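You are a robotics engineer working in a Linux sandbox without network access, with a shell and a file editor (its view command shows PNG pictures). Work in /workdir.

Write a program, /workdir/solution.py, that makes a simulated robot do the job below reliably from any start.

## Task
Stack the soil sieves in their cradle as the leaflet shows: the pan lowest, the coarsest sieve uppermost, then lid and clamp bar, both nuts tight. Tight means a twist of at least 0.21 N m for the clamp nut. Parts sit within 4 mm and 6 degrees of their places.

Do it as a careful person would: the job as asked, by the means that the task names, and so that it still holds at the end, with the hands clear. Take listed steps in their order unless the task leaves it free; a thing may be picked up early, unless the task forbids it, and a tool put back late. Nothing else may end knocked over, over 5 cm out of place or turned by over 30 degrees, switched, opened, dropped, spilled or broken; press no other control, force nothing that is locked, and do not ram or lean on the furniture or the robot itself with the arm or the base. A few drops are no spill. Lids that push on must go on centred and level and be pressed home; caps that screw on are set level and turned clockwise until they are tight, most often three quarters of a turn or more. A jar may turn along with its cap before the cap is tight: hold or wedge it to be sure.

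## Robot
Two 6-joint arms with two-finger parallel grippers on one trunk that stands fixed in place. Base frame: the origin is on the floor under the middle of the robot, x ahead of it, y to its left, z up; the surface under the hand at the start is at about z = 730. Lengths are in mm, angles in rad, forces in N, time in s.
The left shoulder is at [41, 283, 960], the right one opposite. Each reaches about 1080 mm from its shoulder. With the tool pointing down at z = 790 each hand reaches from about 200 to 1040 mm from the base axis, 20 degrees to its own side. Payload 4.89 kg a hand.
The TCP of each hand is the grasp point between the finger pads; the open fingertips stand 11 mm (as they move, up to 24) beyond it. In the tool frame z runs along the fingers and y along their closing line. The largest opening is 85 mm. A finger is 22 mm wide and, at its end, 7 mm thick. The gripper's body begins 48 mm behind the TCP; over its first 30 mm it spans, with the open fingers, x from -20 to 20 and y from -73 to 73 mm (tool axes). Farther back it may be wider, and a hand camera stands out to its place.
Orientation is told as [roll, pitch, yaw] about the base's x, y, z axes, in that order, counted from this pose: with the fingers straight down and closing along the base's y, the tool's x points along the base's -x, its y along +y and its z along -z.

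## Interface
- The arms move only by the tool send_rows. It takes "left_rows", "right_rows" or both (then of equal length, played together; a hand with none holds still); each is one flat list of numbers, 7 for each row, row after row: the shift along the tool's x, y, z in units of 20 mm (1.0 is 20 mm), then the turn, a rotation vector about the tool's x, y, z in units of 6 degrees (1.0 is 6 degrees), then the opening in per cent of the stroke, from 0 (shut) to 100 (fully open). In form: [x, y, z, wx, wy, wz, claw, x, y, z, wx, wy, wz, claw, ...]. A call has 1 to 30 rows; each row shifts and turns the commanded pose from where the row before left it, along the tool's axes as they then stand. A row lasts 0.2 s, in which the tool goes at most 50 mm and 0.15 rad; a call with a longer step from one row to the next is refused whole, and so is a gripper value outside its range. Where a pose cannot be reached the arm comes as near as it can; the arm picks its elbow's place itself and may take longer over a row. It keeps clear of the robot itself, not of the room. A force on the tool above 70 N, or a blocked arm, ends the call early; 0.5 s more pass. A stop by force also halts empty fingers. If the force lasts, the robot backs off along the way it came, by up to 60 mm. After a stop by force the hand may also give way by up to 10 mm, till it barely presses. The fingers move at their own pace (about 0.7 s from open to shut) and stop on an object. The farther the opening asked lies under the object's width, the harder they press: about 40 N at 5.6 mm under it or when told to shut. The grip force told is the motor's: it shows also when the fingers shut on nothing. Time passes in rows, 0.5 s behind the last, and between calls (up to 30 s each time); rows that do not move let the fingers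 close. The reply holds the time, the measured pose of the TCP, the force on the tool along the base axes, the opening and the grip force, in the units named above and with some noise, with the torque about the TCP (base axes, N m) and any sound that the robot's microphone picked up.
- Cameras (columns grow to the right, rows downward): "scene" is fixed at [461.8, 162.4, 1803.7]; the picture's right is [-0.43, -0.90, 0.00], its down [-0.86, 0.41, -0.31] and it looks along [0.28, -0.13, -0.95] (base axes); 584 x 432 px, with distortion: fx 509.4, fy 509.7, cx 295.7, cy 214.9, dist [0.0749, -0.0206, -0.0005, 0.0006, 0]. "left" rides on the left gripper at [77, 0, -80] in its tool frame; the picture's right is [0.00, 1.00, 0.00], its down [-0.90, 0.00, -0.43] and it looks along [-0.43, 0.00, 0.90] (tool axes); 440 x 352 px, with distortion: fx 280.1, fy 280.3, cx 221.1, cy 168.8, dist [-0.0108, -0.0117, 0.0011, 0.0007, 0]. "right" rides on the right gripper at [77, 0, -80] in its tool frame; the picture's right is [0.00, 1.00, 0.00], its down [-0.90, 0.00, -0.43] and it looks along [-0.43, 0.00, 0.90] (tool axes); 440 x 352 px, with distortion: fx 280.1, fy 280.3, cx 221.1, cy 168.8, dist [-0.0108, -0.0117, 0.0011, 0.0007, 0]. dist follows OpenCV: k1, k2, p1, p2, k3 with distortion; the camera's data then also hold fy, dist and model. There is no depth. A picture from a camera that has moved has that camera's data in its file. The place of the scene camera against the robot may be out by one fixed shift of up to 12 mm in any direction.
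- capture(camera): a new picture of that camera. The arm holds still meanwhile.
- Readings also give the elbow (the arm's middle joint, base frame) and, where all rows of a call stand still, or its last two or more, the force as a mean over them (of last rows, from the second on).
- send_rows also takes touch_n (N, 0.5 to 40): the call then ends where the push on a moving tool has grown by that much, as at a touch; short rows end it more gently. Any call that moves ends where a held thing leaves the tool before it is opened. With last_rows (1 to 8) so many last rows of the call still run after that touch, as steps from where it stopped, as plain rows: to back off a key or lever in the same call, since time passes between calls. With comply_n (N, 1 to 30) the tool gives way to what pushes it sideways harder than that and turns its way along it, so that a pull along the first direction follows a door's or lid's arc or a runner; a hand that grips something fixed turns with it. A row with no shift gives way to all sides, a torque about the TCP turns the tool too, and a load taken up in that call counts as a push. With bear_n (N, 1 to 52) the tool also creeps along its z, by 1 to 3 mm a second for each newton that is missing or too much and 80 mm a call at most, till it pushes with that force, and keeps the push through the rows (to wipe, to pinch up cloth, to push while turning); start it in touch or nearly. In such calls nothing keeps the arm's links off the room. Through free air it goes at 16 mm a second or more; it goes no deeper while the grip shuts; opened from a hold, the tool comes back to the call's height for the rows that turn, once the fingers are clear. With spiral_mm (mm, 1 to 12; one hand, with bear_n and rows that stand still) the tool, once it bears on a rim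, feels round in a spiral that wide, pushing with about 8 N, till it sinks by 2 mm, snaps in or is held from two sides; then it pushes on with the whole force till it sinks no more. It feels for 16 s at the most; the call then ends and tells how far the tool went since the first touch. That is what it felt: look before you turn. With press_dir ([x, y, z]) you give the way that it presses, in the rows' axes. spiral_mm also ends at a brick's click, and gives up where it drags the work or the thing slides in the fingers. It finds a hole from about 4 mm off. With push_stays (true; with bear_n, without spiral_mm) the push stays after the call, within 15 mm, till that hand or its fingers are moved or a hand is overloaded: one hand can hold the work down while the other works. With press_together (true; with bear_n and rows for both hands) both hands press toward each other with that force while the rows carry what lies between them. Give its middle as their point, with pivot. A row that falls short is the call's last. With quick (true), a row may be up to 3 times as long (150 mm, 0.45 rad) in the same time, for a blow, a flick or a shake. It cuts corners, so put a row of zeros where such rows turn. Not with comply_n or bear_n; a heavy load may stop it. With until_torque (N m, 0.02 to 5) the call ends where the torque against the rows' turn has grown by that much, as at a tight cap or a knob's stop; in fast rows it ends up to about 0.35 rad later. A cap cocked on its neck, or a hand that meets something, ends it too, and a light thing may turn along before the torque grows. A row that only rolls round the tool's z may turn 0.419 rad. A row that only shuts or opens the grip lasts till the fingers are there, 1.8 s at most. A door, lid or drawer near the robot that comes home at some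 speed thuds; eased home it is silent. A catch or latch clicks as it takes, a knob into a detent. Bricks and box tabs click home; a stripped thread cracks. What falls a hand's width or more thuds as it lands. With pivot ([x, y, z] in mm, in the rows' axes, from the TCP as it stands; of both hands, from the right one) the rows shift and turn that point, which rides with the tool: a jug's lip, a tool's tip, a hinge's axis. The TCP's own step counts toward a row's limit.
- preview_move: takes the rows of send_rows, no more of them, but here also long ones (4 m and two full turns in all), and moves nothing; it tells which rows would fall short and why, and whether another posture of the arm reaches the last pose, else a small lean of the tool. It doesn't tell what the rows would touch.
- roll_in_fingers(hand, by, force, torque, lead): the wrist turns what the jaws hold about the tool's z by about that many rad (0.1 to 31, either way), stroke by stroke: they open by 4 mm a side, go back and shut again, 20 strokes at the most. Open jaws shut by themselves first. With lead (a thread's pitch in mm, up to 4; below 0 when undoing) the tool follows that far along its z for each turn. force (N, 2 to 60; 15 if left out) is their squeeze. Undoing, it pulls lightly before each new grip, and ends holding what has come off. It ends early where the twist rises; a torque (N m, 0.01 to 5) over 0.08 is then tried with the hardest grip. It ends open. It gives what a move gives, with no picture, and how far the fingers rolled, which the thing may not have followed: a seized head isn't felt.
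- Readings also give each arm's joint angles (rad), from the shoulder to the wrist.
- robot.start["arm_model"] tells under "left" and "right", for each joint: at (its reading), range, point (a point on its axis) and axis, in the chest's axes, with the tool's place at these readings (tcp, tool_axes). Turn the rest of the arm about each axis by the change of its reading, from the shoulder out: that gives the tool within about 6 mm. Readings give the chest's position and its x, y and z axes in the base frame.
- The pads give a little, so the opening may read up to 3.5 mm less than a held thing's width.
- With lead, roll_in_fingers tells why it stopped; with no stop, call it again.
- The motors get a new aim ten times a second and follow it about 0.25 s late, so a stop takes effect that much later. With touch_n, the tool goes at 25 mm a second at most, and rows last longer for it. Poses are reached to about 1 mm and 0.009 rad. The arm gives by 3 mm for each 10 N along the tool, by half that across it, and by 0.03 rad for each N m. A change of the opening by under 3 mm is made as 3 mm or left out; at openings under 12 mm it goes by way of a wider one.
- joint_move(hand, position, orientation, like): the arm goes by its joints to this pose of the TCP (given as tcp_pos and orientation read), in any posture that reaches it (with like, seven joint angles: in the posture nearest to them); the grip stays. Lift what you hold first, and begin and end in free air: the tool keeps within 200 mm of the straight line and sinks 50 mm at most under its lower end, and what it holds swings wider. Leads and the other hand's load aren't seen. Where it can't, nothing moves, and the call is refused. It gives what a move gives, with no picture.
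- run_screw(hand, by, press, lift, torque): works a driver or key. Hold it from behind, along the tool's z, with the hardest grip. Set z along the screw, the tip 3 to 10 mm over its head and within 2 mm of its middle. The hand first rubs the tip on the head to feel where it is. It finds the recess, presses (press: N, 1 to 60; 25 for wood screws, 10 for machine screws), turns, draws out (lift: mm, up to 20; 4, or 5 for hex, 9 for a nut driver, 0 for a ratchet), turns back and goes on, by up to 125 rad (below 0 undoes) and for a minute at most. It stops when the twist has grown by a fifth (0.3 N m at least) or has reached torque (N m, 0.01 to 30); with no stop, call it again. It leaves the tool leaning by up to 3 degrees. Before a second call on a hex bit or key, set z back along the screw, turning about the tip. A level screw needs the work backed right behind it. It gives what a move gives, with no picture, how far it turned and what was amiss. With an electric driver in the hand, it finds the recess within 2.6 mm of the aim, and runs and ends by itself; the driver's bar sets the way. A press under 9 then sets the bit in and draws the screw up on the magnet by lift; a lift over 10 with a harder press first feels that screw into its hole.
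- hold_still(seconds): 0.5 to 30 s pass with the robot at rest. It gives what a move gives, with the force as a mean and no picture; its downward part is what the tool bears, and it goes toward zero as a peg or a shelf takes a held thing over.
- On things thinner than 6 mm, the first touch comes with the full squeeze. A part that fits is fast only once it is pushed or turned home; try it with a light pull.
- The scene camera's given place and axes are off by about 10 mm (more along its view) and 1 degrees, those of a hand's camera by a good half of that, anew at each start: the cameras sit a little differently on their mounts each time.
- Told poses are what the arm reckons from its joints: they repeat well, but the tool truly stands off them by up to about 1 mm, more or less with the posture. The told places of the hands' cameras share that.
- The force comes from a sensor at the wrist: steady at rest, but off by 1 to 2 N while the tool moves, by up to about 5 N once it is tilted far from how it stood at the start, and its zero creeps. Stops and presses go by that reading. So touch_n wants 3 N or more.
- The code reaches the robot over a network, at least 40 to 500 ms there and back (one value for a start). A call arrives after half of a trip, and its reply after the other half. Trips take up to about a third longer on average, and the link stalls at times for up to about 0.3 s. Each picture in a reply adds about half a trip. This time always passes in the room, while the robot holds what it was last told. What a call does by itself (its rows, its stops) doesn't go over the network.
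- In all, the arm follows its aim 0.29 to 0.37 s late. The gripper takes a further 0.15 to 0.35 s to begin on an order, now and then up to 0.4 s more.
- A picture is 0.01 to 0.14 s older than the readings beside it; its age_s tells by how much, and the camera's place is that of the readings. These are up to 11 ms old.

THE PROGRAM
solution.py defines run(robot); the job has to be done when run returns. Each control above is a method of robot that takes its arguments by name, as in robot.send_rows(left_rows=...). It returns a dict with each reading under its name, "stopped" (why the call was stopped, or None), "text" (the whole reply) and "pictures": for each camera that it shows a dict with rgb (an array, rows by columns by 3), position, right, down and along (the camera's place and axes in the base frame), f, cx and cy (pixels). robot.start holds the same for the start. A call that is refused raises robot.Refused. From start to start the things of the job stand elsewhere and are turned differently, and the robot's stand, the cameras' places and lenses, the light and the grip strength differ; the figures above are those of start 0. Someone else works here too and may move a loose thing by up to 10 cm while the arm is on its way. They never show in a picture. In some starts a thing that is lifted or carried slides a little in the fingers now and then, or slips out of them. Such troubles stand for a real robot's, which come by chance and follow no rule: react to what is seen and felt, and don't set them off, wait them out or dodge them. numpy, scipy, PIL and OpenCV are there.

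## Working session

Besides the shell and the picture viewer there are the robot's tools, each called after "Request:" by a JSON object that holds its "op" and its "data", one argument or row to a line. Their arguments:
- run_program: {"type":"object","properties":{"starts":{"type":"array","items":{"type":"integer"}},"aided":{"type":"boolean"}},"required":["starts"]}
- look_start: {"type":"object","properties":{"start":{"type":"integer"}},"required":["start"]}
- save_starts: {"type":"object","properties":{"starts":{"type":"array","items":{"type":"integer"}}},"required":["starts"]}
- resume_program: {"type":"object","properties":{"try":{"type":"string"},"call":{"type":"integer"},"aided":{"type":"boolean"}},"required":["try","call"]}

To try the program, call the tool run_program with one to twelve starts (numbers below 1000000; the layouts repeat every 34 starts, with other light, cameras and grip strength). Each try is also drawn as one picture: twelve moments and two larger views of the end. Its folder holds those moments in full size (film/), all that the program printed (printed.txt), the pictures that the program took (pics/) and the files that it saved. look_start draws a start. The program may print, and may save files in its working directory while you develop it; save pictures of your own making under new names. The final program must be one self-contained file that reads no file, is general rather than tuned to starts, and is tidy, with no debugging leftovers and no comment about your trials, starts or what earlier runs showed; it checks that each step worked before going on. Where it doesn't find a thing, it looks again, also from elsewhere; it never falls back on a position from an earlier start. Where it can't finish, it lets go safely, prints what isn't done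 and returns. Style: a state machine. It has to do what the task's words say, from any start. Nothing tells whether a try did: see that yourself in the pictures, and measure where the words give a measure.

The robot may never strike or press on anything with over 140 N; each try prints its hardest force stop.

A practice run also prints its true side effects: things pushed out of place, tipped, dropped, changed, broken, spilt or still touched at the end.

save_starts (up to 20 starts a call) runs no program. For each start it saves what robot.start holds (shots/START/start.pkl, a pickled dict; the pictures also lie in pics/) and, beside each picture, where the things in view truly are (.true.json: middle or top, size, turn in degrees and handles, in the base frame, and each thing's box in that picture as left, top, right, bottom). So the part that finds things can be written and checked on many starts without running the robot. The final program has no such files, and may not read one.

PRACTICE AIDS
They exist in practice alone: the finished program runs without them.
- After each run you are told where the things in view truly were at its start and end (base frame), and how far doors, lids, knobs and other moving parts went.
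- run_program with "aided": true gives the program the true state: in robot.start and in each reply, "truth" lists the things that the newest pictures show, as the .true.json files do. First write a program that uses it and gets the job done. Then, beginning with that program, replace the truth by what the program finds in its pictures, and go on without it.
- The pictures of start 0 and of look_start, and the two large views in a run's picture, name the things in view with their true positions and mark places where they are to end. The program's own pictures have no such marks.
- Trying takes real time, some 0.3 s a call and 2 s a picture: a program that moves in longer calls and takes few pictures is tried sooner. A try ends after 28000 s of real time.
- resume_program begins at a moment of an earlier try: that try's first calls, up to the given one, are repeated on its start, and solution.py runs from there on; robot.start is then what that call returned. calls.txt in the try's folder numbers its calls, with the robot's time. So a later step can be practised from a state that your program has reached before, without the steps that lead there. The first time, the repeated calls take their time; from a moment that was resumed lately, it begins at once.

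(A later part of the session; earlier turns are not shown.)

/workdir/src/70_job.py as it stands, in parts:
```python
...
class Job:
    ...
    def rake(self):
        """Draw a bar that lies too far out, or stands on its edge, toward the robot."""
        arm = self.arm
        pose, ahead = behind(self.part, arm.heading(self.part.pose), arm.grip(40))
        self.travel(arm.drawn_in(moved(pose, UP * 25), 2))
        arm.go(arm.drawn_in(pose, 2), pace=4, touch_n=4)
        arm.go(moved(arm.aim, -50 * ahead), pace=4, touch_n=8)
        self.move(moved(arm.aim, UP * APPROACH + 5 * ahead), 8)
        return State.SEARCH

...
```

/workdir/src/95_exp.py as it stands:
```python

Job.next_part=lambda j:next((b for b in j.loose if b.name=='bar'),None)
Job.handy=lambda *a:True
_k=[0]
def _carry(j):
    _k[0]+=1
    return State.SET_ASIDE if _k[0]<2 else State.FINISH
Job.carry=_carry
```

```bash
cd /workdir; ls runs/018_start21; sed -n 70,84p runs/018_start21/calls.txt | cut -c1-400; cat src/90_dev.py; cat tmp/lg.sh; cat tmp/lv.py
```

```text
calls.txt
film
film.png
log.pkl
pics
printed.txt
solution.py
70 123.6 s capture
71 127.8 s send_rows
72 128.7 s send_rows
73 128.8 s capture
74 131.6 s send_rows
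75 132.6 s send_rows
76 135.5 s send_rows
77 136.6 s send_rows
78 138.7 s send_rows
79 142.0 s send_rows
80 143.7 s send_rows
81 144.7 s send_rows
82 146.7 s send_rows
83 147.6 s send_rows
84 147.7 s capture


import pickle as _pk, time as _tm, zlib as _zl, base64 as _b64
np.set_printoptions(precision=1,suppress=True,linewidth=200)
_LOG=[]; _N=[0]; _J=[None]; _TR={}
def _show(p): return '%s t%.1f y%.0f'%(np.round(p[:3,3],1),np.degrees(tilt_of(p)),np.degrees(yaw_of(p)))
_F=frame(axes=FINGERS_DOWN)
class _Proxy:
    def __init__(s,r): s.r=r; s.start=r.start; s.Refused=r.Refused
    def __getattr__(s,k):
        f=getattr(s.r,k)
        def g(**kw):
            _N[0]+=1; r=f(**kw)
            if r.get('stopped') and k!='capture':
                j=_J[0]; sd=j.arm.side
                print('      ! #%d %s F%s w%.1f: %s'%(_N[0],np.array(r[sd+'_tcp_pos']),np.array(r[sd+'_ft_force']),r[sd+'_grip_width'],r['stopped'][:110].replace('the force on the tool changed by as much as was asked','touch').split('; the comm')[0]))
            if k=='roll_in_fingers': print('      roll',r['fingers rolled'],r['strokes'],r[kw['hand']+'_tcp_pos'],r[kw['hand']+'_moment'])
            snd=[l for l in r.get('text','').split('\n') if 'sound' in l or 'heard' in l]
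            if snd: print('      ~',snd)
            if k=='capture': _TR['pic']=r['pictures'][kw['camera']]; _TR['truth']=r.get('truth')
            return r
        return g
_look=Arm.look
def _look2(a):
    v=_look(a); p=dict(_TR['pic']); p['rgb']=cv2.imencode('.png',np.asarray(p['rgb'],np.uint8))[1]
    _LOG.append(dict(n=_N[0],side=a.side,picture=p,tool=a.pose,opening=a.opening,mount=a.camera.mount,cast=a.camera.cast,truth=_TR['truth'],state=_TR.get('state'),bodies=[(b.name,b.pose.copy()) for b in _J[0].bodies()],held=_J[0].held and (_J[0].held.name,_J[0].held.pose)))
    v.n=_N[0]; return v
Arm.look=_look2
def _state(j):
    B=lambda b:b and (b.name,b.pose,b.match)
    return dict(cams=[(a.camera.mount,a.camera.cast,a.claw,a.aim) for a in j.arms],arm=j.arms.index(j.arm),table=j.table,cradle=B(j.cradle),stack=list(map(B,j.stack)),loose=list(map(B,j.loose)),part=j.loose.index(j.part) if j.part in j.loose else B(j.part),held=B(j.held),laid=B(j.laid),seat=j.seat,goal=j.goal,extent=j.extent,ground=j.ground and j.ground.width.astype(np.uint8))
_ST={}
def _wrap(name):
    f=getattr(Job,name)
    def g(j):
        _TR['state']=name; n=_N[0]; _ST[n]=(name,_pk.dumps(_state(j))); t=_tm.process_time()
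        r=f(j); x=''
        if name in('calibrate','check','draw_cradle'): x='cradle %s m%.2f'%(_show(j.cradle.pose),j.cradle.match)
        if name=='calibrate': x+=' mounts %s %s'%(j.arms[0].camera.mount[:3,3],j.arms[1].camera.mount[:3,3])
        if name in('take_stock','search'): x=' '.join('%s(%d,%d)%.2f'%(b.name[:3],*b.face[:2],b.match) for b in j.loose)
        if name in('grasp','line_up') and j.held: x='held %s m%.2f w%.1f'%(_show(_F@j.held.pose),j.held.match,j.arm.opening)
        if name=='carry' and j.goal is not None: x='goal %s twist %.0f slack %.0f'%(_show(j.goal@_F),np.degrees(j.arm.twist(j.goal)),j.arm.slack(j.goal))
        if name=='choose' and j.part: x='======== '+j.part.name
        print('#%d t%.0f c%.0f %s %s -> %s %s'%(n,j.arm.reply['clock'],_tm.process_time()-t,j.arm.side[0],name,r.name,x)); return r
    setattr(Job,name,g)
for _s in State:
    if _s is not State.END: _wrap(_s.name.lower())
def _spy(owner,name,fmt):
    f=getattr(owner,name) if owner else globals()[name]
    def g(*a,**k):
        r=f(*a,**k); s=fmt(r,*a)
        if s: print('      '+s)
        return r
    if owner: setattr(owner,name,g)
    else: globals()[name]=g
_spy(Job,'confirmed',lambda r,j,p,vs:'seen %s: %s'%(p.name,r and '%s m%.2f (%d views)'%(_show(r.pose),r.match,len(vs)) or 'NO %s'%[v.n for v in vs]))
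_spy(Job,'feel_down',lambda r,j,g,b:'height %.1f off %s F%s'%(r,(j.arm.pose-g)[:2,3],j.arm.force))
_spy(Job,'feel_in',lambda r,j,g:'feel_in %s off %s w%.1f'%(r,(j.arm.pose-g)[:3,3],j.arm.opening))
_spy(Job,'plan_tow',lambda r,j:'tow %s'%(r and (r[0].side,*r[1:]),))
_spy(None,'choose_grip',lambda r,room,p,*a:'grip none' if r is None else 'grip %s rel tilt %.0f twist %.0f slack %.0f gap %.0f'%(_show(r@_F),np.degrees(tilt_of(inverse(p.pose)@r@_F)),np.degrees(room.arm.twist(r)),room.arm.slack(r),room.gap(r)))
_spy(None,'fit',lambda r,b,vs,fr,*a:fr[0] in(1.5,1) and 'base %s shift %s m%.2f'%(b.name,(r.pose-b.pose)[:3,3],r.match))
RESUME=None
def run(robot):
    px=_Proxy(robot)
    if RESUME: _N[0],nm,d,px.start=_pk.loads(_zl.decompress(_b64.b64decode(RESUME)))
    j=_J[0]=Job(px); first=State.SURVEY
    if RESUME:
        d=_pk.loads(d); first=State[nm.upper()]; now=px.hold_still(seconds=0.5)
        for a in j.arms: a.read(now)
        B=lambda b:b and Body(shape_of(b[0]),b[1],b[0],b[2])
        for a,c in zip(j.arms,d['cams']): a.camera.mount,a.camera.cast,a.claw,a.aim=c
        j.arm=j.arms[d['arm']]; j.table=d['table']; j.cradle=B(d['cradle']); j.stack=list(map(B,d['stack'])); j.loose=list(map(B,d['loose']))
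        j.part=j.loose[d['part']] if isinstance(d['part'],int) else B(d['part']); j.held=B(d['held']); j.laid=B(d['laid']); j.seat,j.goal,j.extent=d['seat'],d['goal'],d['extent']
        if d['ground'] is not None: j.ground=Ground.__new__(Ground); j.ground.width=d['ground'].astype(float)
        Job.survey,keep=(lambda s:(setattr(Job,'survey',keep),first)[1]),Job.survey
    try: j.run()
    finally: _pk.dump(dict(log=_LOG,states=_ST,start=px.start),open('log.pkl','wb'))
#!/bin/bash
# lg.sh run  from-call to-call
awk -v a=${2:-0} -v b=${3:-99999} '/^#[0-9]+ /{n=substr($1,2)+0; buf=buf $0 "\n"; if(n>=a&&n<=b) printf "%s",buf; buf=""; next}{buf=buf $0 "\n"}END{if(n<=b)printf "%s",buf}' /workdir/runs/$1/printed.txt | sed 's/stopped in row [0-9]* ([a-z]* hand)//; s/  */ /g' | cut -c1-${W:-200}
exec(open('/workdir/tmp/dev.py').read())
import time
_C={}
def runlog(r):
    if r not in _C: _C[r]=pickle.load(open('/workdir/runs/%s/log.pkl'%r,'rb'))
    return _C[r]['log']
def mkview(e):
    p=dict(e['picture']); p['rgb']=cv2.imdecode(p['rgb'],1)
    v=View(p,Camera(e['mount'],e['cast']),e['tool'],e['opening']); v.n=e['n']; v.e=e
    v.bodies=[Body(shape_of(n),q,n) for n,q in e['bodies']]
    v.held=e['held'] and Body(shape_of(e['held'][0]),e['tool']@e['held'][1],e['held'][0])
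    return v
def getview(r,n): return mkview(min(runlog(r),key=lambda e:abs(e['n']-n)))
if __name__=='__main__' and sys.argv[0].endswith('lv.py'):
    ims=[]; raw='raw' in sys.argv; a=[x for x in sys.argv[1:] if x!='raw']
    for x in a:
        if '_' in x: r=x; continue
        v=getview(r,int(x)); B=[] if raw else [v.held] if v.held else []
        ims.append(label(draw(v,B,2,v.bodies,crop=False,size=600),'%s #%d %s'%(r,v.n,v.e['state'])))
    sheet(ims,cols=min(3,len(ims)))
```

```bash
cd /workdir; cat src/20_shapes.py src/30_vision.py
```

```text
# ------------------------------------------------------------------ shapes

# What a surface looks like, and which of two neighbouring surfaces is the lighter one.
PIT, DARK, DIM, SHADE, PALE, PAINT, MESH, SCREEN, NOTHING = range(9)
LIGHTER = np.sign(np.subtract.outer(*[np.minimum(np.arange(9), SHADE)] * 2))
LIGHTER[PALE, SHADE], LIGHTER[SHADE, PALE] = 1, -1


@dataclass
class Prism:
    """An upright solid: round (radius) or oblong (half), with round holes (x, y, r)."""
    stuff: int
    low: float
    high: float
    radius: float = 0.0
    half: tuple = ()
    at: tuple = (0.0, 0.0)
    holes: tuple = ()

    def entry(self, eye, rays):
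        """How far each ray goes till it enters the solid."""
        def slab(k, a, b):
            step = np.where(np.abs(rays[:, k]) < 1e-9, 1e-9, rays[:, k])
            first, second = (a - eye[k]) / step, (b - eye[k]) / step
            return np.minimum(first, second), np.maximum(first, second)

        def disc(x, y, radius):
            offset = eye[:2] - (x, y)
            a = np.maximum(rays[:, 0] ** 2 + rays[:, 1] ** 2, 1e-12)
            b = rays[:, :2] @ offset
            square = b * b - a * (offset @ offset - radius ** 2)
            root = np.sqrt(np.maximum(square, 0))
            return np.where(square > 0, (-b - root) / a, np.inf), (-b + root) / a

        spans = [slab(2, self.low, self.high)]
        if self.half:
            spans += [slab(k, self.at[k] - self.half[k], self.at[k] + self.half[k]) for k in (0, 1)]
        else:
            spans.append(disc(*self.at, self.radius))
        near = np.maximum(np.max([s[0] for s in spans], axis=0), 0)
        far = np.min([s[1] for s in spans], axis=0)
        for hole in self.holes:
            enter, leave = disc(*hole)
            near = np.where((near > enter) & (near < leave), leave, near)
        return np.where(near < far, near, np.inf)

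    def distance(self, points):
        """Distance of points from the solid, holes not counted; below zero inside."""
        level = points[:, :2] - self.at
        if self.half:
            outside = np.abs(level) - self.half
        else:
            outside = np.linalg.norm(level, axis=1, keepdims=True) - self.radius
        height = np.maximum(self.low - points[:, 2], points[:, 2] - self.high)
        outside = np.column_stack([outside, height])
        return np.linalg.norm(np.maximum(outside, 0), axis=1) + np.minimum(outside.max(axis=1), 0)


class Shape:
    """Solids, and sample points on the edges that a picture may show of them."""

    def __init__(self, solids, circles=(), lines=(), walls=(), face=0.0, size=0.0):
        self.solids = solids
        self.face, self.size, self.round = face, size, not lines
        self.walls = walls
        points, tangents = [], []
        for x, y, radius, z in circles:
            angles = np.linspace(0, 2 * np.pi, int(20 + 1.6 * radius), endpoint=False)
            points.append((x, y, z) + radius * compass(angles))
            tangents.append(compass(angles + np.pi / 2))
        for a, b in lines:
            a, b = np.array(a, float), np.array(b, float)
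            count = int(3 + np.linalg.norm(b - a) / 5)
            points.append(a + np.linspace(0.06, 0.94, count)[:, None] * (b - a))
            tangents.append(np.tile(unit(b - a), (count, 1)))
        self.points = np.vstack(points or [np.empty((0, 3))])
        self.tangents = np.vstack(tangents or [np.empty((0, 3))])

    @cached_property
    def skin(self):
        """Points all over the solids' rims and walls, for keeping clear of them."""
        points = []
        for solid in self.solids:
            if solid.half:
                x, y = (np.linspace(-h, h, int(2 + h / 4)) for h in solid.half)
                rim = np.array([(a, b, 0) for a in x for b in y if a in (x[0], x[-1]) or b in (y[0], y[-1])])
            else:
                rim = solid.radius * compass(np.linspace(0, 2 * np.pi, int(4 + 0.8 * solid.radius), endpoint=False))
            heights = np.linspace(solid.high, solid.low, int(1.7 + (solid.high - solid.low) / 12))
            points += [rim + (*solid.at, z) for z in heights]
        return np.vstack(points)

    def edges(self, eye):
        """Edge points and their tangents, with the round walls' outlines as seen from the eye."""
        points, tangents = [self.points], [self.tangents]
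        for x, y, radius, low, high in self.walls:
            offset = eye[:2] - (x, y)
            spread = np.arccos(min(radius / max(np.linalg.norm(offset), 1e-9), 1))
            heights = np.linspace(low, high, int(2 + (high - low) / 6))
            for side in (-spread, spread):
                foot = (x, y, 0) + radius * compass(np.arctan2(offset[1], offset[0]) + side)
                points.append(foot + heights[:, None] * UP)
                tangents.append(np.tile(UP, (len(heights), 1)))
        return np.vstack(points), np.vstack(tangents)


@dataclass(eq=False)
class Body:
    """A shape at a pose; match is the share of its edges that the last pictures bore out."""
    shape: Shape
    pose: np.ndarray
    name: str = ""
    match: float = 0.0

    def at(self, pose):
        return Body(self.shape, pose, self.name, self.match)

    @property
    def skin(self):
        return apply(self.pose, self.shape.skin)

    @property
    def face(self):
        """The middle of its top face."""
        return apply(self.pose, UP * self.shape.face)

    def distance(self, points):
        local = apply(inverse(self.pose), points)
        return np.min([solid.distance(local) for solid in self.shape.solids], axis=0)


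def first_hit(bodies, eye, rays):
    """Distance and stuff of what each ray meets first."""
    depth = np.full(len(rays), np.inf)
    stuff = np.full(len(rays), NOTHING)
    for body in bodies:
        local_eye, local_rays = apply(inverse(body.pose), eye), rays @ body.pose[:3, :3]
        for solid in body.shape.solids:
            entry = solid.entry(local_eye, local_rays)
            stuff[entry < depth] = solid.stuff
            depth = np.minimum(depth, entry)
    return depth, stuff


def oblong(half_x, half_y, z):
    corners = [(sx * half_x, sy * half_y, z) for sx, sy in ((1, 1), (-1, 1), (-1, -1), (1, -1))]
    return list(zip(corners, corners[1:] + corners[:1]))


@lru_cache(maxsize=None)
def fingers_shape(opening):
    """The fingers and their links in the tool frame, a little oversize."""
    tip = finger_reach(opening)
    solids = []
    for side in (-1, 1):
        solids.append(Prism(SCREEN, tip - 40, tip + 1, half=(12.5, 5.5), at=(0, side * (opening / 2 + 4))))
        solids.append(Prism(SCREEN, tip - 40, tip - 8, half=(11, 5), at=(0, side * (opening / 2 + 11))))
        solids.append(Prism(SCREEN, tip - 80, tip - 32, half=(21, 22), at=(0, side * (opening / 2 + 13))))
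    return Shape(solids)


def finger_reach(opening):
    """How far the fingertips stand beyond the TCP; they swing on links of 57 mm."""
    return float(np.sqrt(57.2 ** 2 - (opening / 2 - 5) ** 2) - 32.2)


PALM = Shape([Prism(SCREEN, -80, -48, half=(21, 74)), Prism(SCREEN, -200, -58, 45),
              Prism(SCREEN, -112, -60, half=(33, 22), at=(70, 0)),
              Prism(SCREEN, -125, -74, half=(17, 20), at=(-47, 0))])

POST_X, POST_RADIUS, POST_TOP, PLATE_TOP = 66.0, 4.0, 195.0, 12.0
POSTS = ((-POST_X, 0.0), (POST_X, 0.0))
SKIRT, PITCH = 6.0, 22.0
BAR_HOLES = ((-POST_X, 0, 5.0), (0, 0, 10.6), (POST_X, 0, 5.0))

CRADLE = Shape(
    [Prism(PALE, 2, PLATE_TOP, half=(85, 55)), Prism(DARK, PLATE_TOP, 17.7, 45.9, holes=((0, 0, 41),))]
    + [Prism(PALE, PLATE_TOP, POST_TOP, POST_RADIUS, at=at) for at in POSTS],
    circles=[(0, 0, 45.9, 17.7), (0, 0, 45.9, PLATE_TOP), (0, 0, 40.4, 17.7), (0, 0, 41.7, PLATE_TOP)]
    + [(*at, 2.9, POST_TOP) for at in POSTS],
    lines=oblong(84.1, 53.8, PLATE_TOP),
    walls=[(*at, 3.85, 20, 190) for at in POSTS], face=15, size=100)
PAN = Shape(
    [Prism(SHADE, 0, 21.9, 40, holes=((0, 0, 37),)), Prism(PALE, 21.9, 22, 40, holes=((0, 0, 37),)),
     Prism(PALE, 0, 3.5, 38)],
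    circles=[(0, 0, 40, 21.9), (0, 0, 40, 0), (0, 0, 37.1, 21.1), (0, 0, 37.1, 3.5)],
    walls=[(0, 0, 40, 2, 20)], face=22, size=40)
SIEVE = Shape(
    [Prism(PAINT, SKIRT, 28, 39.8, holes=((0, 0, 37),)), Prism(PAINT, 2, 7, 36.5, holes=((0, 0, 33.7),)),
     Prism(PAINT, SKIRT, 7, 38, holes=((0, 0, 33.7),)), Prism(MESH, 2, 2.4, 34), Prism(PAINT, 0, 2, 34.7)],
    circles=[(0, 0, 39.8, 27.9), (0, 0, 39.8, SKIRT), (0, 0, 37, 27), (0, 0, 33.7, 2.4), (0, 0, 34.7, 0)],
    walls=[(0, 0, 39.9, 8, 26)], face=28, size=40)
LID = Shape(
    [Prism(PALE, SKIRT, 11, 39.7), Prism(PALE, 0, SKIRT, 35), Prism(PALE, 11, 27, 9), Prism(PALE, 27, 29, 7)],
    circles=[(0, 0, 39.7, 10.9), (0, 0, 39.7, SKIRT), (0, 0, 9, 11), (0, 0, 9, 27), (0, 0, 7, 29)],
    walls=[(0, 0, 9, 13, 26)], face=11, size=40)
BAR = Shape(
    [Prism(PALE, 0, 12, half=(82, 17), holes=BAR_HOLES)],
    circles=[(*hole, 12) for hole in BAR_HOLES],
    lines=oblong(82.1, 17.1, 12) + oblong(82, 17, 0), face=12, size=82)
NUT = Shape(
    [Prism(DARK, 5.8, 15.9, 15), Prism(DIM, 15.9, 16, 15), Prism(PIT, 16, 16.1, 4.6), Prism(DARK, 0, 5.8, 9)],
    circles=[(0, 0, 14.7, 15.9), (0, 0, 15.1, 5.8), (0, 0, 4.6, 15.4), (0, 0, 9, 0)],
    walls=[(0, 0, 15.1, 8, 14), (0, 0, 9, 1, 5)], face=16, size=15)


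def shape_of(name):
    return {"cradle": CRADLE, "pan": PAN, "lid": LID, "bar": BAR, "nut": NUT}.get(name, SIEVE)


# --------------------------------------------------------------- pictures

CHROMA = np.array([[0.707, -0.707, 0.0], [0.408, 0.408, -0.816]])
HUES = {"yellow sieve": 75, "blue sieve": -112, "red sieve": 33,
        "green sieve": 154, "orange sieve": 50, "purple sieve": -65}
MOUNT_ERROR = (5, 5, 5, 0.012, 0.012, 0.012)
SWAY_ERROR = (0.15, 0.15, 0.15, 0.0004, 0.0004, 0.0004)


@dataclass
class Camera:
    """What is learnt about a hand camera: the error of its mount and its colour cast."""
    mount: np.ndarray = field(default_factory=frame)
    cast: np.ndarray = field(default_factory=lambda: np.ones(3))


class View:
    """A hand camera's picture."""

    def __init__(self, picture, camera, tool, opening):
        axes = np.column_stack([picture[k] for k in ("right", "down", "along")])
        self.told = frame(picture["position"], Rotation.from_matrix(axes).as_matrix())
        self.camera, self.opening = camera, opening
        self.sway = np.eye(4)
        self.screens = [Body(fingers_shape(opening), tool)]
        self.focal = np.array([picture["f"], picture.get("fy", picture["f"])], float)
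        self.middle = np.array([picture["cx"], picture["cy"]], float)
        self.dist = np.array(picture.get("dist", np.zeros(5)), float)
        rgb = np.asarray(picture["rgb"], np.float32)
        self.size = np.array(rgb.shape[1::-1])
        self.rgb = cv2.GaussianBlur(rgb * (120 / max(np.percentile(rgb, 70), 20)), (0, 0), 0.6)

    @property
    def pose(self):
        return self.told @ self.sway @ self.camera.mount

    @property
    def eye(self):
        return self.pose[:3, 3]

    def project(self, points):
        local = apply(inverse(self.pose), points)
        depth = np.maximum(local[..., 2], 1e-3)
        x, y = np.clip(local[..., 0] / depth, -1.5, 1.5), np.clip(local[..., 1] / depth, -1.5, 1.5)
        k1, k2, p1, p2, k3 = self.dist
        r2 = x * x + y * y
        radial = 1 + r2 * (k1 + r2 * (k2 + r2 * k3))
        u = x * radial + 2 * p1 * x * y + p2 * (r2 + 2 * x * x)
        v = y * radial + p1 * (r2 + 2 * y * y) + 2 * p2 * x * y
        return np.stack([u, v], -1) * self.focal + self.middle

    def shows(self, pixels, margin=4):
        return np.all((pixels > margin) & (pixels < self.size - 1 - margin), axis=-1)

    def sample(self, pixels, image=None):
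        """Colours at a two-dimensional array of pixels."""
        pixels = pixels.astype(np.float32)
        return cv2.remap(self.rgb if image is None else image, pixels[..., 0], pixels[..., 1],
                         cv2.INTER_LINEAR, borderMode=cv2.BORDER_REPLICATE)


class Outline:
    """The edges of a body that a view should show, and the picture's edges near them."""

    STEP = 0.5      # offsets count in grains: a pixel's width on the body,
    FINEST = 0.62   # but no less than this

    def __init__(self, view, body, others, reach):
        eye = view.eye
        points, tangents = body.shape.edges(apply(inverse(body.pose), eye))
        world = apply(body.pose, points)
        tangents = tangents @ body.pose[:3, :3].T
        distance = np.linalg.norm(world - eye, axis=1)
        rays = (world - eye) / distance[:, None]
        across = unit(np.cross(tangents, rays))
        grain = np.maximum(distance / view.focal[0], self.FINEST)[:, None]
        pixels = view.project(world)
        along = view.project(world + tangents * grain) - pixels
        normals = unit(along[:, ::-1] * (1, -1))
        normals *= np.sum((view.project(world + across * grain) - pixels) * normals, axis=1, keepdims=True)
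        along = unit(along) * np.linalg.norm(normals, axis=1, keepdims=True)

        casts = unit(np.vstack([world + k * across * 1.3 * grain for k in (-1, 0, 1)]) - eye)
        depth, stuff = (a.reshape(3, -1) for a in first_hit([body], eye, casts))
        cover, behind = (a.reshape(3, -1) for a in first_hit([*others, *view.screens], eye, casts))
        stuff = np.where(cover < depth, np.where(np.isin(behind, (SHADE, PALE)), NOTHING, behind), stuff)
        seen = view.shows(pixels) & (depth[1] > distance - 2.5) & np.all(cover > distance - 1, axis=0)
        seen &= np.all(stuff != SCREEN, axis=0) & (np.abs(np.sum(tangents * rays, axis=1)) < 0.97)
        seen &= (stuff[0] != stuff[2]) | (stuff[0] == PALE)
        grazing = np.abs(depth[[0, 2]] - distance).min(axis=0) > 6 * grain[:, 0]
        seen &= ~grazing | (np.arange(len(seen)) >= len(body.shape.points))

        self.view, self.count = view, int(seen.sum())
        self.points, self.across, self.pixels = points[seen], across[seen], pixels[seen]
        self.normals, self.scale = normals[seen], 1 / grain[seen, 0]
        self.offsets = np.arange(-reach, reach + 0.01, self.STEP)
        self.strength = np.zeros((self.count, len(self.offsets)))
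        if self.count:
            self.strength = self.contrast(along[seen], stuff[0, seen], stuff[2, seen], HUES.get(body.name))

    def contrast(self, along, before, after, hue):
        """Edge strength across each edge point, counting only steps of the right kind."""
        steps = np.arange(-2, len(self.offsets) + 2) * self.STEP + self.offsets[0]
        line = self.pixels[:, None] + steps[None, :, None] * self.normals[:, None]
        colours = sum(self.view.sample(line + k * along[:, None]) for k in (-1.2, 0, 1.2)) / 3
        change = (colours[:, 4:] + colours[:, 3:-1] - colours[:, 1:-3] - colours[:, :-4]) / 2
        level = colours.mean(axis=(1, 2))[:, None] + 30
        strength = np.linalg.norm(change, axis=2) / level
        strength[LIGHTER[after, before][:, None] * change.sum(axis=2) < 0] = 0
        if hue is None:
            return strength
        richer = ((after == PAINT).astype(int) - (before == PAINT))[:, None]
        cast = self.view.camera.cast
        gain = richer * (change * cast.mean() / cast @ (compass(np.radians(hue))[:2] @ CHROMA)) / level
        return np.where(richer == 0, strength, np.maximum(2 * gain, 0))

    def matches(self, spread):
        """For each point the offset of the likeliest edge, and how plain that edge is."""
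        left, mid, right = self.strength[:, :-2], self.strength[:, 1:-1], self.strength[:, 2:]
        liking = np.sqrt(mid) * (mid >= left) * (mid > right)
        liking = liking * np.exp(-0.5 * (self.offsets[1:-1] / spread) ** 2)
        rows, best = np.arange(self.count), liking.argmax(axis=1)
        a, b, c = left[rows, best], mid[rows, best], right[rows, best]
        fine = np.clip(0.5 * (a - c) / np.minimum(a - 2 * b + c, -1e-9), -0.5, 0.5)
        plain = np.clip((b - 0.025) / 0.09, 0, 1) * (liking[rows, best] > 0)
        return self.offsets[1:-1][best] + fine * self.STEP, plain

    def agreement(self):
        offsets, plain = self.matches(1.5)
        return float(np.sum(plain * np.exp(-0.5 * (offsets / 0.9) ** 2)))


def rate(body, views, others=()):
    """The share of the body's visible edges that the pictures bear out."""
    outlines = [Outline(view, body, others, 3) for view in views]
    return sum(o.agreement() for o in outlines) / max(sum(o.count for o in outlines), 30 * len(views))


def fit(body, views, freedom, others=(), reaches=(6, 4, 3, 2, 2), calibrate=False, axes=np.eye(3)):
    """The body moved so that its edges lie on those in the pictures.

    freedom holds the expected errors of its place (3) and turn (3) along the given axes.  With
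    calibrate, the camera's mount is fitted too, and so is a slight sway of each view.
    """
    start, pose = body.pose, body.pose
    spreads = np.array(freedom, float)
    if calibrate:
        spreads = np.r_[spreads, MOUNT_ERROR, np.tile(SWAY_ERROR, len(views))]
    for reach in reaches:
        rows, misses, weights = [], [], []
        for k, view in enumerate(views):
            outline = Outline(view, body.at(pose), others, reach + 1)
            offsets, plain = outline.matches(reach * 0.7)
            world, across = apply(pose, outline.points), outline.across
            row = np.zeros((outline.count, len(spreads)))
            row[:, :6] = np.hstack([across @ axes, np.cross(world - pose[:3, 3], across) @ axes])
            if calibrate:
                own = view.pose[:3, :3]
                row[:, 6:12] = -np.hstack([across @ own, np.cross(world - view.eye, across) @ own])
                row[:, 12 + 6 * k:18 + 6 * k] = row[:, 6:12]
            rows.append(row * outline.scale[:, None])
            misses.append(offsets)
            weights.append(plain)
        rows, misses, weights = np.vstack(rows), np.concatenate(misses), np.concatenate(weights)
        drift = [(pose - start)[:3, 3] @ axes, turn_between(start, pose) @ axes]
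        if calibrate:
            for error in [views[0].camera.mount] + [view.sway for view in views]:
                drift += [error[:3, 3], turn_between(np.eye(4), error)]
        step = np.zeros(len(spreads))
        for width in np.geomspace(reach * 0.7, 0.5, 5):
            trust = weights / (1 + ((misses - rows @ step) / width) ** 2) ** 2
            step = np.linalg.solve(rows.T @ (rows * trust[:, None]) + np.diag(spreads ** -2),
                                   rows.T @ (misses * trust) - np.concatenate(drift) / spreads ** 2)
        pose = moved(pose, axes @ step[:3], axes @ step[3:6])
        if calibrate:
            changes = [frame(s[:3], turn(s[3:])) for s in step[6:].reshape(-1, 6)]
            views[0].camera.mount = views[0].camera.mount @ changes[0]
            for view, change in zip(views, changes[1:]):
                view.sway = view.sway @ change
    body = body.at(pose)
    body.match = rate(body, views, others)
    return body
```

```bash
cd /workdir; cat src/40_finding.py
```

```text
# ----------------------------------------------------------------- finding

TABLE = 730.0
WORKTOP = ((520.0, 1090.0), (-720.0, 720.0))
TABLE_TINT = np.array([1.07, 1.005, 0.92])
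LEAST_MATCH, LEAST_HELD_MATCH = 0.45, 0.33


def level_grid(xs, ys, height):
    return np.stack(np.meshgrid(xs, ys, [height], indexing="ij"), -1)[:, :, 0]


def colour_cast(views, table):
    """A camera's cast, from the bare table: the warmer of the light surfaces that it sees."""
    grid = level_grid(np.arange(640, 1000, 8.0), np.arange(-560, 560, 8.0), table)
    colours = np.vstack([view.sample(view.project(grid))[view.shows(view.project(grid))] for view in views])
    colours = colours[(colours.mean(axis=1) > 70) & (colours.max(axis=1) < 250)]
    warmth = colours[:, 0] / (colours[:, 2] + 1)
    low, high = np.percentile(warmth, [55, 85])
    return np.median(colours[(warmth >= low) & (warmth <= high)], axis=0) / TABLE_TINT


def tone(body, views, stuff, others=()):
    """Lightness (the table's is 1), saturation and hue in degrees of the body's surfaces of that stuff."""
    steps = np.linspace(-1, 1, 41) * body.shape.size
    points = apply(body.pose, level_grid(steps, steps, 0.7 * body.shape.face).reshape(-1, 3))
    colours = [np.ones((1, 3))]
    for view in views:
        rays, pixels = unit(points - view.eye), view.project(points)
        depth, met = first_hit([body], view.eye, rays)
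        free = (first_hit([*others, *view.screens], view.eye, rays)[0] > depth) & view.shows(pixels)
        colours.append(view.sample(pixels[None])[0][free & np.isin(met, stuff)] / view.camera.cast)
    colour = np.median(np.vstack(colours), axis=0)
    a, b = CHROMA @ colour / colour.mean()
    return colour.mean(), np.hypot(a, b), np.degrees(np.arctan2(b, a))


def name_of(body, views, others=()):
    """The name of the thing that has this shape and these colours; None if there is none."""
    shape = body.shape
    stuff = {SIEVE: [PAINT], NUT: [DARK, DIM], PAN: [SHADE]}.get(shape, [PALE])
    light, saturation, hue = tone(body, views, stuff, others)
    if shape is SIEVE:
        name = min(HUES, key=lambda name: abs(wrap(HUES[name] - hue, 360)))
        return name if saturation > 0.25 and abs(wrap(HUES[name] - hue, 360)) < 30 else None
    if shape is NUT:
        return "nut" if light < 0.55 and saturation < 0.2 else None
    name = {CRADLE: "cradle", PAN: "pan", LID: "lid", BAR: "bar"}[shape]
    return name if light > 0.3 and saturation < 0.2 else None


class Plan:
    """A view redrawn as from straight above, as a field of edge directions."""

    CELL = 2.0

    def __init__(self, view, height, area=WORKTOP):
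        self.view, self.height = view, height
        grid = level_grid(*(np.arange(*span, self.CELL) for span in area), height)
        pixels = view.project(grid)
        inside = view.shows(pixels, 2) & (np.linalg.norm(grid - view.eye, axis=2) < 1.6 * (view.eye[2] - height))
        window = np.ix_(inside.any(axis=1) | ~inside.any(), inside.any(axis=0) | ~inside.any())
        self.grid = grid[window]
        picture = cv2.GaussianBlur(view.sample(pixels[window]), (0, 0), 0.5)
        gx, gy = (g / (picture.mean(axis=2, keepdims=True) + 30) for g in np.gradient(picture, axis=(0, 1)))
        edges = np.stack([np.sum(gx * gx - gy * gy, axis=2), np.sum(2 * gx * gy, axis=2)]) * inside[window]
        self.edges = (edges / (np.hypot(*edges) + 0.04 ** 2)).astype(np.float32)

    def spot(self, shape, foot, count=5, least=0.2):
        """Upright poses, standing at about this height, where the shape's top face fits the edges best."""
        eye = self.view.eye
        scale = (eye[2] - self.height) / (eye[2] - foot - shape.face)
        top = np.abs(shape.points[:, 2] - shape.face) < 3.1
        half = int(shape.size * scale / self.CELL) + 8
        yaws = np.arange(1 if shape.round else 30) * np.pi / 30
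        answers = []
        for yaw in yaws:
            cells = np.round(shape.points[top] @ turn(UP * yaw).T * scale / self.CELL).astype(int) + half
            along = 2 * (np.arctan2(shape.tangents[top, 1], shape.tangents[top, 0]) + yaw)
            answer = 0
            for edges, part in zip(self.edges, (-np.cos(along), -np.sin(along))):
                kernel = np.zeros((2 * half + 1, 2 * half + 1), np.float32)
                np.add.at(kernel, (cells[:, 0], cells[:, 1]), part / len(part))
                answer = answer + cv2.filter2D(edges, -1, cv2.GaussianBlur(kernel, (0, 0), 0.8),
                                               borderType=cv2.BORDER_CONSTANT)
            answers.append(answer)
        best = np.max(answers, axis=0)
        peaks = np.argwhere((best >= cv2.dilate(best, np.ones((13, 13)))) & (best > least))
        peaks = sorted(map(tuple, peaks), key=lambda cell: -best[cell])[:count]
        return [frame(eye + (self.grid[cell] - eye) / scale - UP * shape.face,
                      turn(UP * yaws[np.argmax([answer[cell] for answer in answers])])) for cell in peaks]


def sightings(views, foot, shapes, area, others=()):
    """Named bodies of these shapes that single views suggest, the likeliest first."""
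    found = []
    for view in views:
        plan = Plan(view, foot + 18, area)
        for shape in shapes:
            slant = 1e-3 if shape is CRADLE else 0.15
            for pose in plan.spot(shape, foot):
                body = fit(Body(shape, pose), [view], (8, 8, 3, slant, slant, 0.05), others, (5, 3, 2))
                body.name = name_of(body, [view], others)
                found += [body] if body.name else []
    return sorted(found, key=lambda body: -body.match)


def around(place, reach):
    return [(c - reach, c + reach) for c in place[:2]]


def overlap(a, b):
    """Whether two bodies claim the same place."""
    hulls = [cv2.convexHull(body.skin[:, :2].astype(np.float32)) for body in (a, b)]
    common = cv2.intersectConvexConvex(*hulls)[0]
    return common > 0.3 * min(map(cv2.contourArea, hulls))


def identify(views, foot, names, known, area=WORKTOP):
    """Those of the named parts that the views show standing at about this height."""
    wanted, found = Counter(names), []
    seen = sightings(views, foot, {shape_of(name) for name in names}, area, known)
    for rank in ([SIEVE], [BAR, PAN, LID], [NUT]):
        candidates = []
        for body in seen:
            if body.shape in rank and wanted[body.name] and not any(overlap(body, b) for b in known + found):
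                if not any(b.name == body.name and apart(b.pose, body.pose) < 20 for b in candidates):
                    candidates.append(body)
        trials = []
        for body in candidates[:14]:
            showing = [view for view in views if view.shows(view.project(body.face), 12)]
            if showing:
                body = measure(body, showing, known + found, 6)
                lies = abs(body.skin[:, 2].min() - foot) < 14
                if body.match > LEAST_MATCH and lies and name_of(body, showing, known + found) == body.name:
                    trials.append((body.match - 0.1 * (len(showing) == 1), body))
        for _, body in sorted(trials, key=lambda trial: -trial[0]):
            if wanted[body.name] and not any(overlap(body, b) for b in known + found):
                wanted[body.name] -= 1
                found.append(body)
    return found


def calibrate(cradle, views):
    """Fit the cradle and the mount of the camera that took these views; return the cradle."""
    camera, trials = views[0].camera, []
    before = camera.mount
    for shift in [np.zeros(3), *(12 * np.eye(3)), *(-12 * np.eye(3))]:
        camera.mount = moved(before, shift)
        for view in views:
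            view.sway = np.eye(4)
        body = fit(cradle, views, (10, 10, 6, 1e-3, 1e-3, 0.05), reaches=(16, 12, 9, 6, 4, 3, 2, 2), calibrate=True)
        trials.append((body, camera.mount))
        if min(rate(body, [view]) for view in views) > 0.72:
            break
    body, camera.mount = max(trials, key=lambda trial: trial[0].match)
    height = TABLE if abs(body.pose[2, 3] - TABLE) < 4 else body.pose[2, 3]
    level = frame((*body.pose[:2, 3], height), turn(UP * yaw_of(body.pose)))
    return fit(body.at(level), views, (5, 5, 0.01, 1e-5, 1e-5, 0.05), calibrate=True)


def measure(body, views, others=(), reach=12):
    """The body fitted to the views, from whichever of several slants fits best."""
    shape = body.shape
    if shape is CRADLE:
        return fit(body, views, (8, 8, 1e-3, 1e-5, 1e-5, 0.05), others, (reach, 8, 6, 4, 3, 2, 2))
    freedom = (8, 8, 8, 0.2, 0.2, 0.1)
    middle = frame(UP * 0.75 * shape.face)
    slants = [np.zeros(3), *(compass(np.arange(6) * np.pi / 3) * (0.6 if shape is NUT else 0.22))]
    if shape is BAR:
        slants = [body.pose[:3, :2] @ tip for tip in product((0, -0.35, 0.35, -1.57, 1.57), (0, -0.1, 0.1))]
    trials = [fit(body.at(moved(body.pose @ middle, rotation=slant) @ inverse(middle)), views, freedom, others,
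                  (reach, 0.7 * reach, 5, 3, 2)) for slant in slants]
    best = max(trials, key=lambda trial: trial.match)
    trials = [fit(best.at(best.pose @ frame(UP * rise)), views, freedom, others, (3, 2, 2)) for rise in (0, -2.5, 2.5)]
    return max(trials, key=lambda trial: trial.match)


def measure_held(part, view, tool, others):
    """The part fitted as it sits in the fingers.

    Most likely it has only sagged between the pads; but it may have slid anywhere over them, and swung.
    """
    level = unit(np.cross(UP, tool[:3, 1]))
    axes = np.column_stack([level, tool[:3, 1], np.cross(level, tool[:3, 1])])
    pinch = tool @ frame(UP * (finger_reach(view.opening) - 6))
    slides = [pinch @ frame((x, 0, z), turn((0, swing, 0))) @ inverse(pinch)
              for swing in (0, -0.15, 0.15, -0.35, 0.35) for x, z in ((0, 0), (0, 5), (0, -5), (6, 0), (-6, 0))]
    sags = [frame(-depth * UP) for depth in (0, 3, 6)]
    slid, sagged = (max((fit(part.at(change @ part.pose), [view], freedom, others, (7, 5, 3, 2, 2), axes=axes)
                         for change in changes), key=lambda body: body.match)
                    for changes, freedom in ((slides, (3, 0.4, 3, 0.003, 0.08, 0.01)),
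                                             (sags, (0.12, 0.3, 3, 0.003, 0.004, 0.01))))
    return slid if slid.match > sagged.match + 0.06 else sagged


class Ground:
    """Where the views show bare table, as against boards, things and the floor beyond its edges."""

    CELL = 4.0

    def __init__(self, views, table, cradle):
        grid = level_grid(*(np.arange(*span, self.CELL) for span in WORKTOP), table)
        bare = (cradle.distance(grid.reshape(-1, 3) + 6 * UP) < 8).reshape(grid.shape[:2])
        for view in views:
            pixels = view.project(grid)
            colours = cv2.blur(view.sample(pixels), (2, 2)) / view.camera.cast
            light = colours.mean(axis=2) + 1e-3
            tint = np.linalg.norm(colours / light[..., None] - TABLE_TINT, axis=2)
            bare |= view.shows(pixels) & (light > 0.5) & (tint < 0.065)
        bare = cv2.morphologyEx(bare.astype(np.uint8), cv2.MORPH_CLOSE, np.ones((5, 5)))
        self.width = self.CELL * cv2.distanceTransform(np.pad(bare, 1), cv2.DIST_L2, 3)

    def room(self, points):
        """How far the bare table reaches round each point."""
        cells = np.round((points[:, :2] - np.array(WORKTOP)[:, 0]) / self.CELL).astype(int) + 1
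        return self.width[tuple(np.clip(cells, 0, np.array(self.width.shape) - 1).T)]
```

```bash
cd /workdir; mv src/95_exp.py tmp/95_exp_bar.py; sed -i 's/arm.go(moved(arm.aim, -50 \* ahead), pace=4, touch_n=8)/arm.go(moved(arm.aim, -46 * ahead), pace=4, touch_n=8)/' src/70_job.py; tmp/mk.sh; cat tmp/mk.sh; wc solution.py
```

```text
#!/bin/bash
# mk.sh [final] | [run_dir call]
cd /workdir
if [ "$1" == final ]; then cat src/[1-7]*.py > solution.py; else cat src/*.py > solution.py; fi
if [ -n "$2" ]; then python3 - "$1" "$2" <<'P'
import sys,pickle,zlib,base64
n=int(sys.argv[2]); L=pickle.load(open('runs/%s/log.pkl'%sys.argv[1],'rb')); nm,d=L['states'][n]
st=dict(L['start']); st['pictures']={k:{'position':list(v['position'])} for k,v in st['pictures'].items()}; st.pop('truth',None)
open('solution.py','a').write('\nRESUME=%r\n'%base64.b64encode(zlib.compress(pickle.dumps((n,nm,d,st)))).decode()); print('resume at',n,nm)
P
fi
python3 -c "exec(open('solution.py').read())"
 1719  9763 83337 solution.py
```

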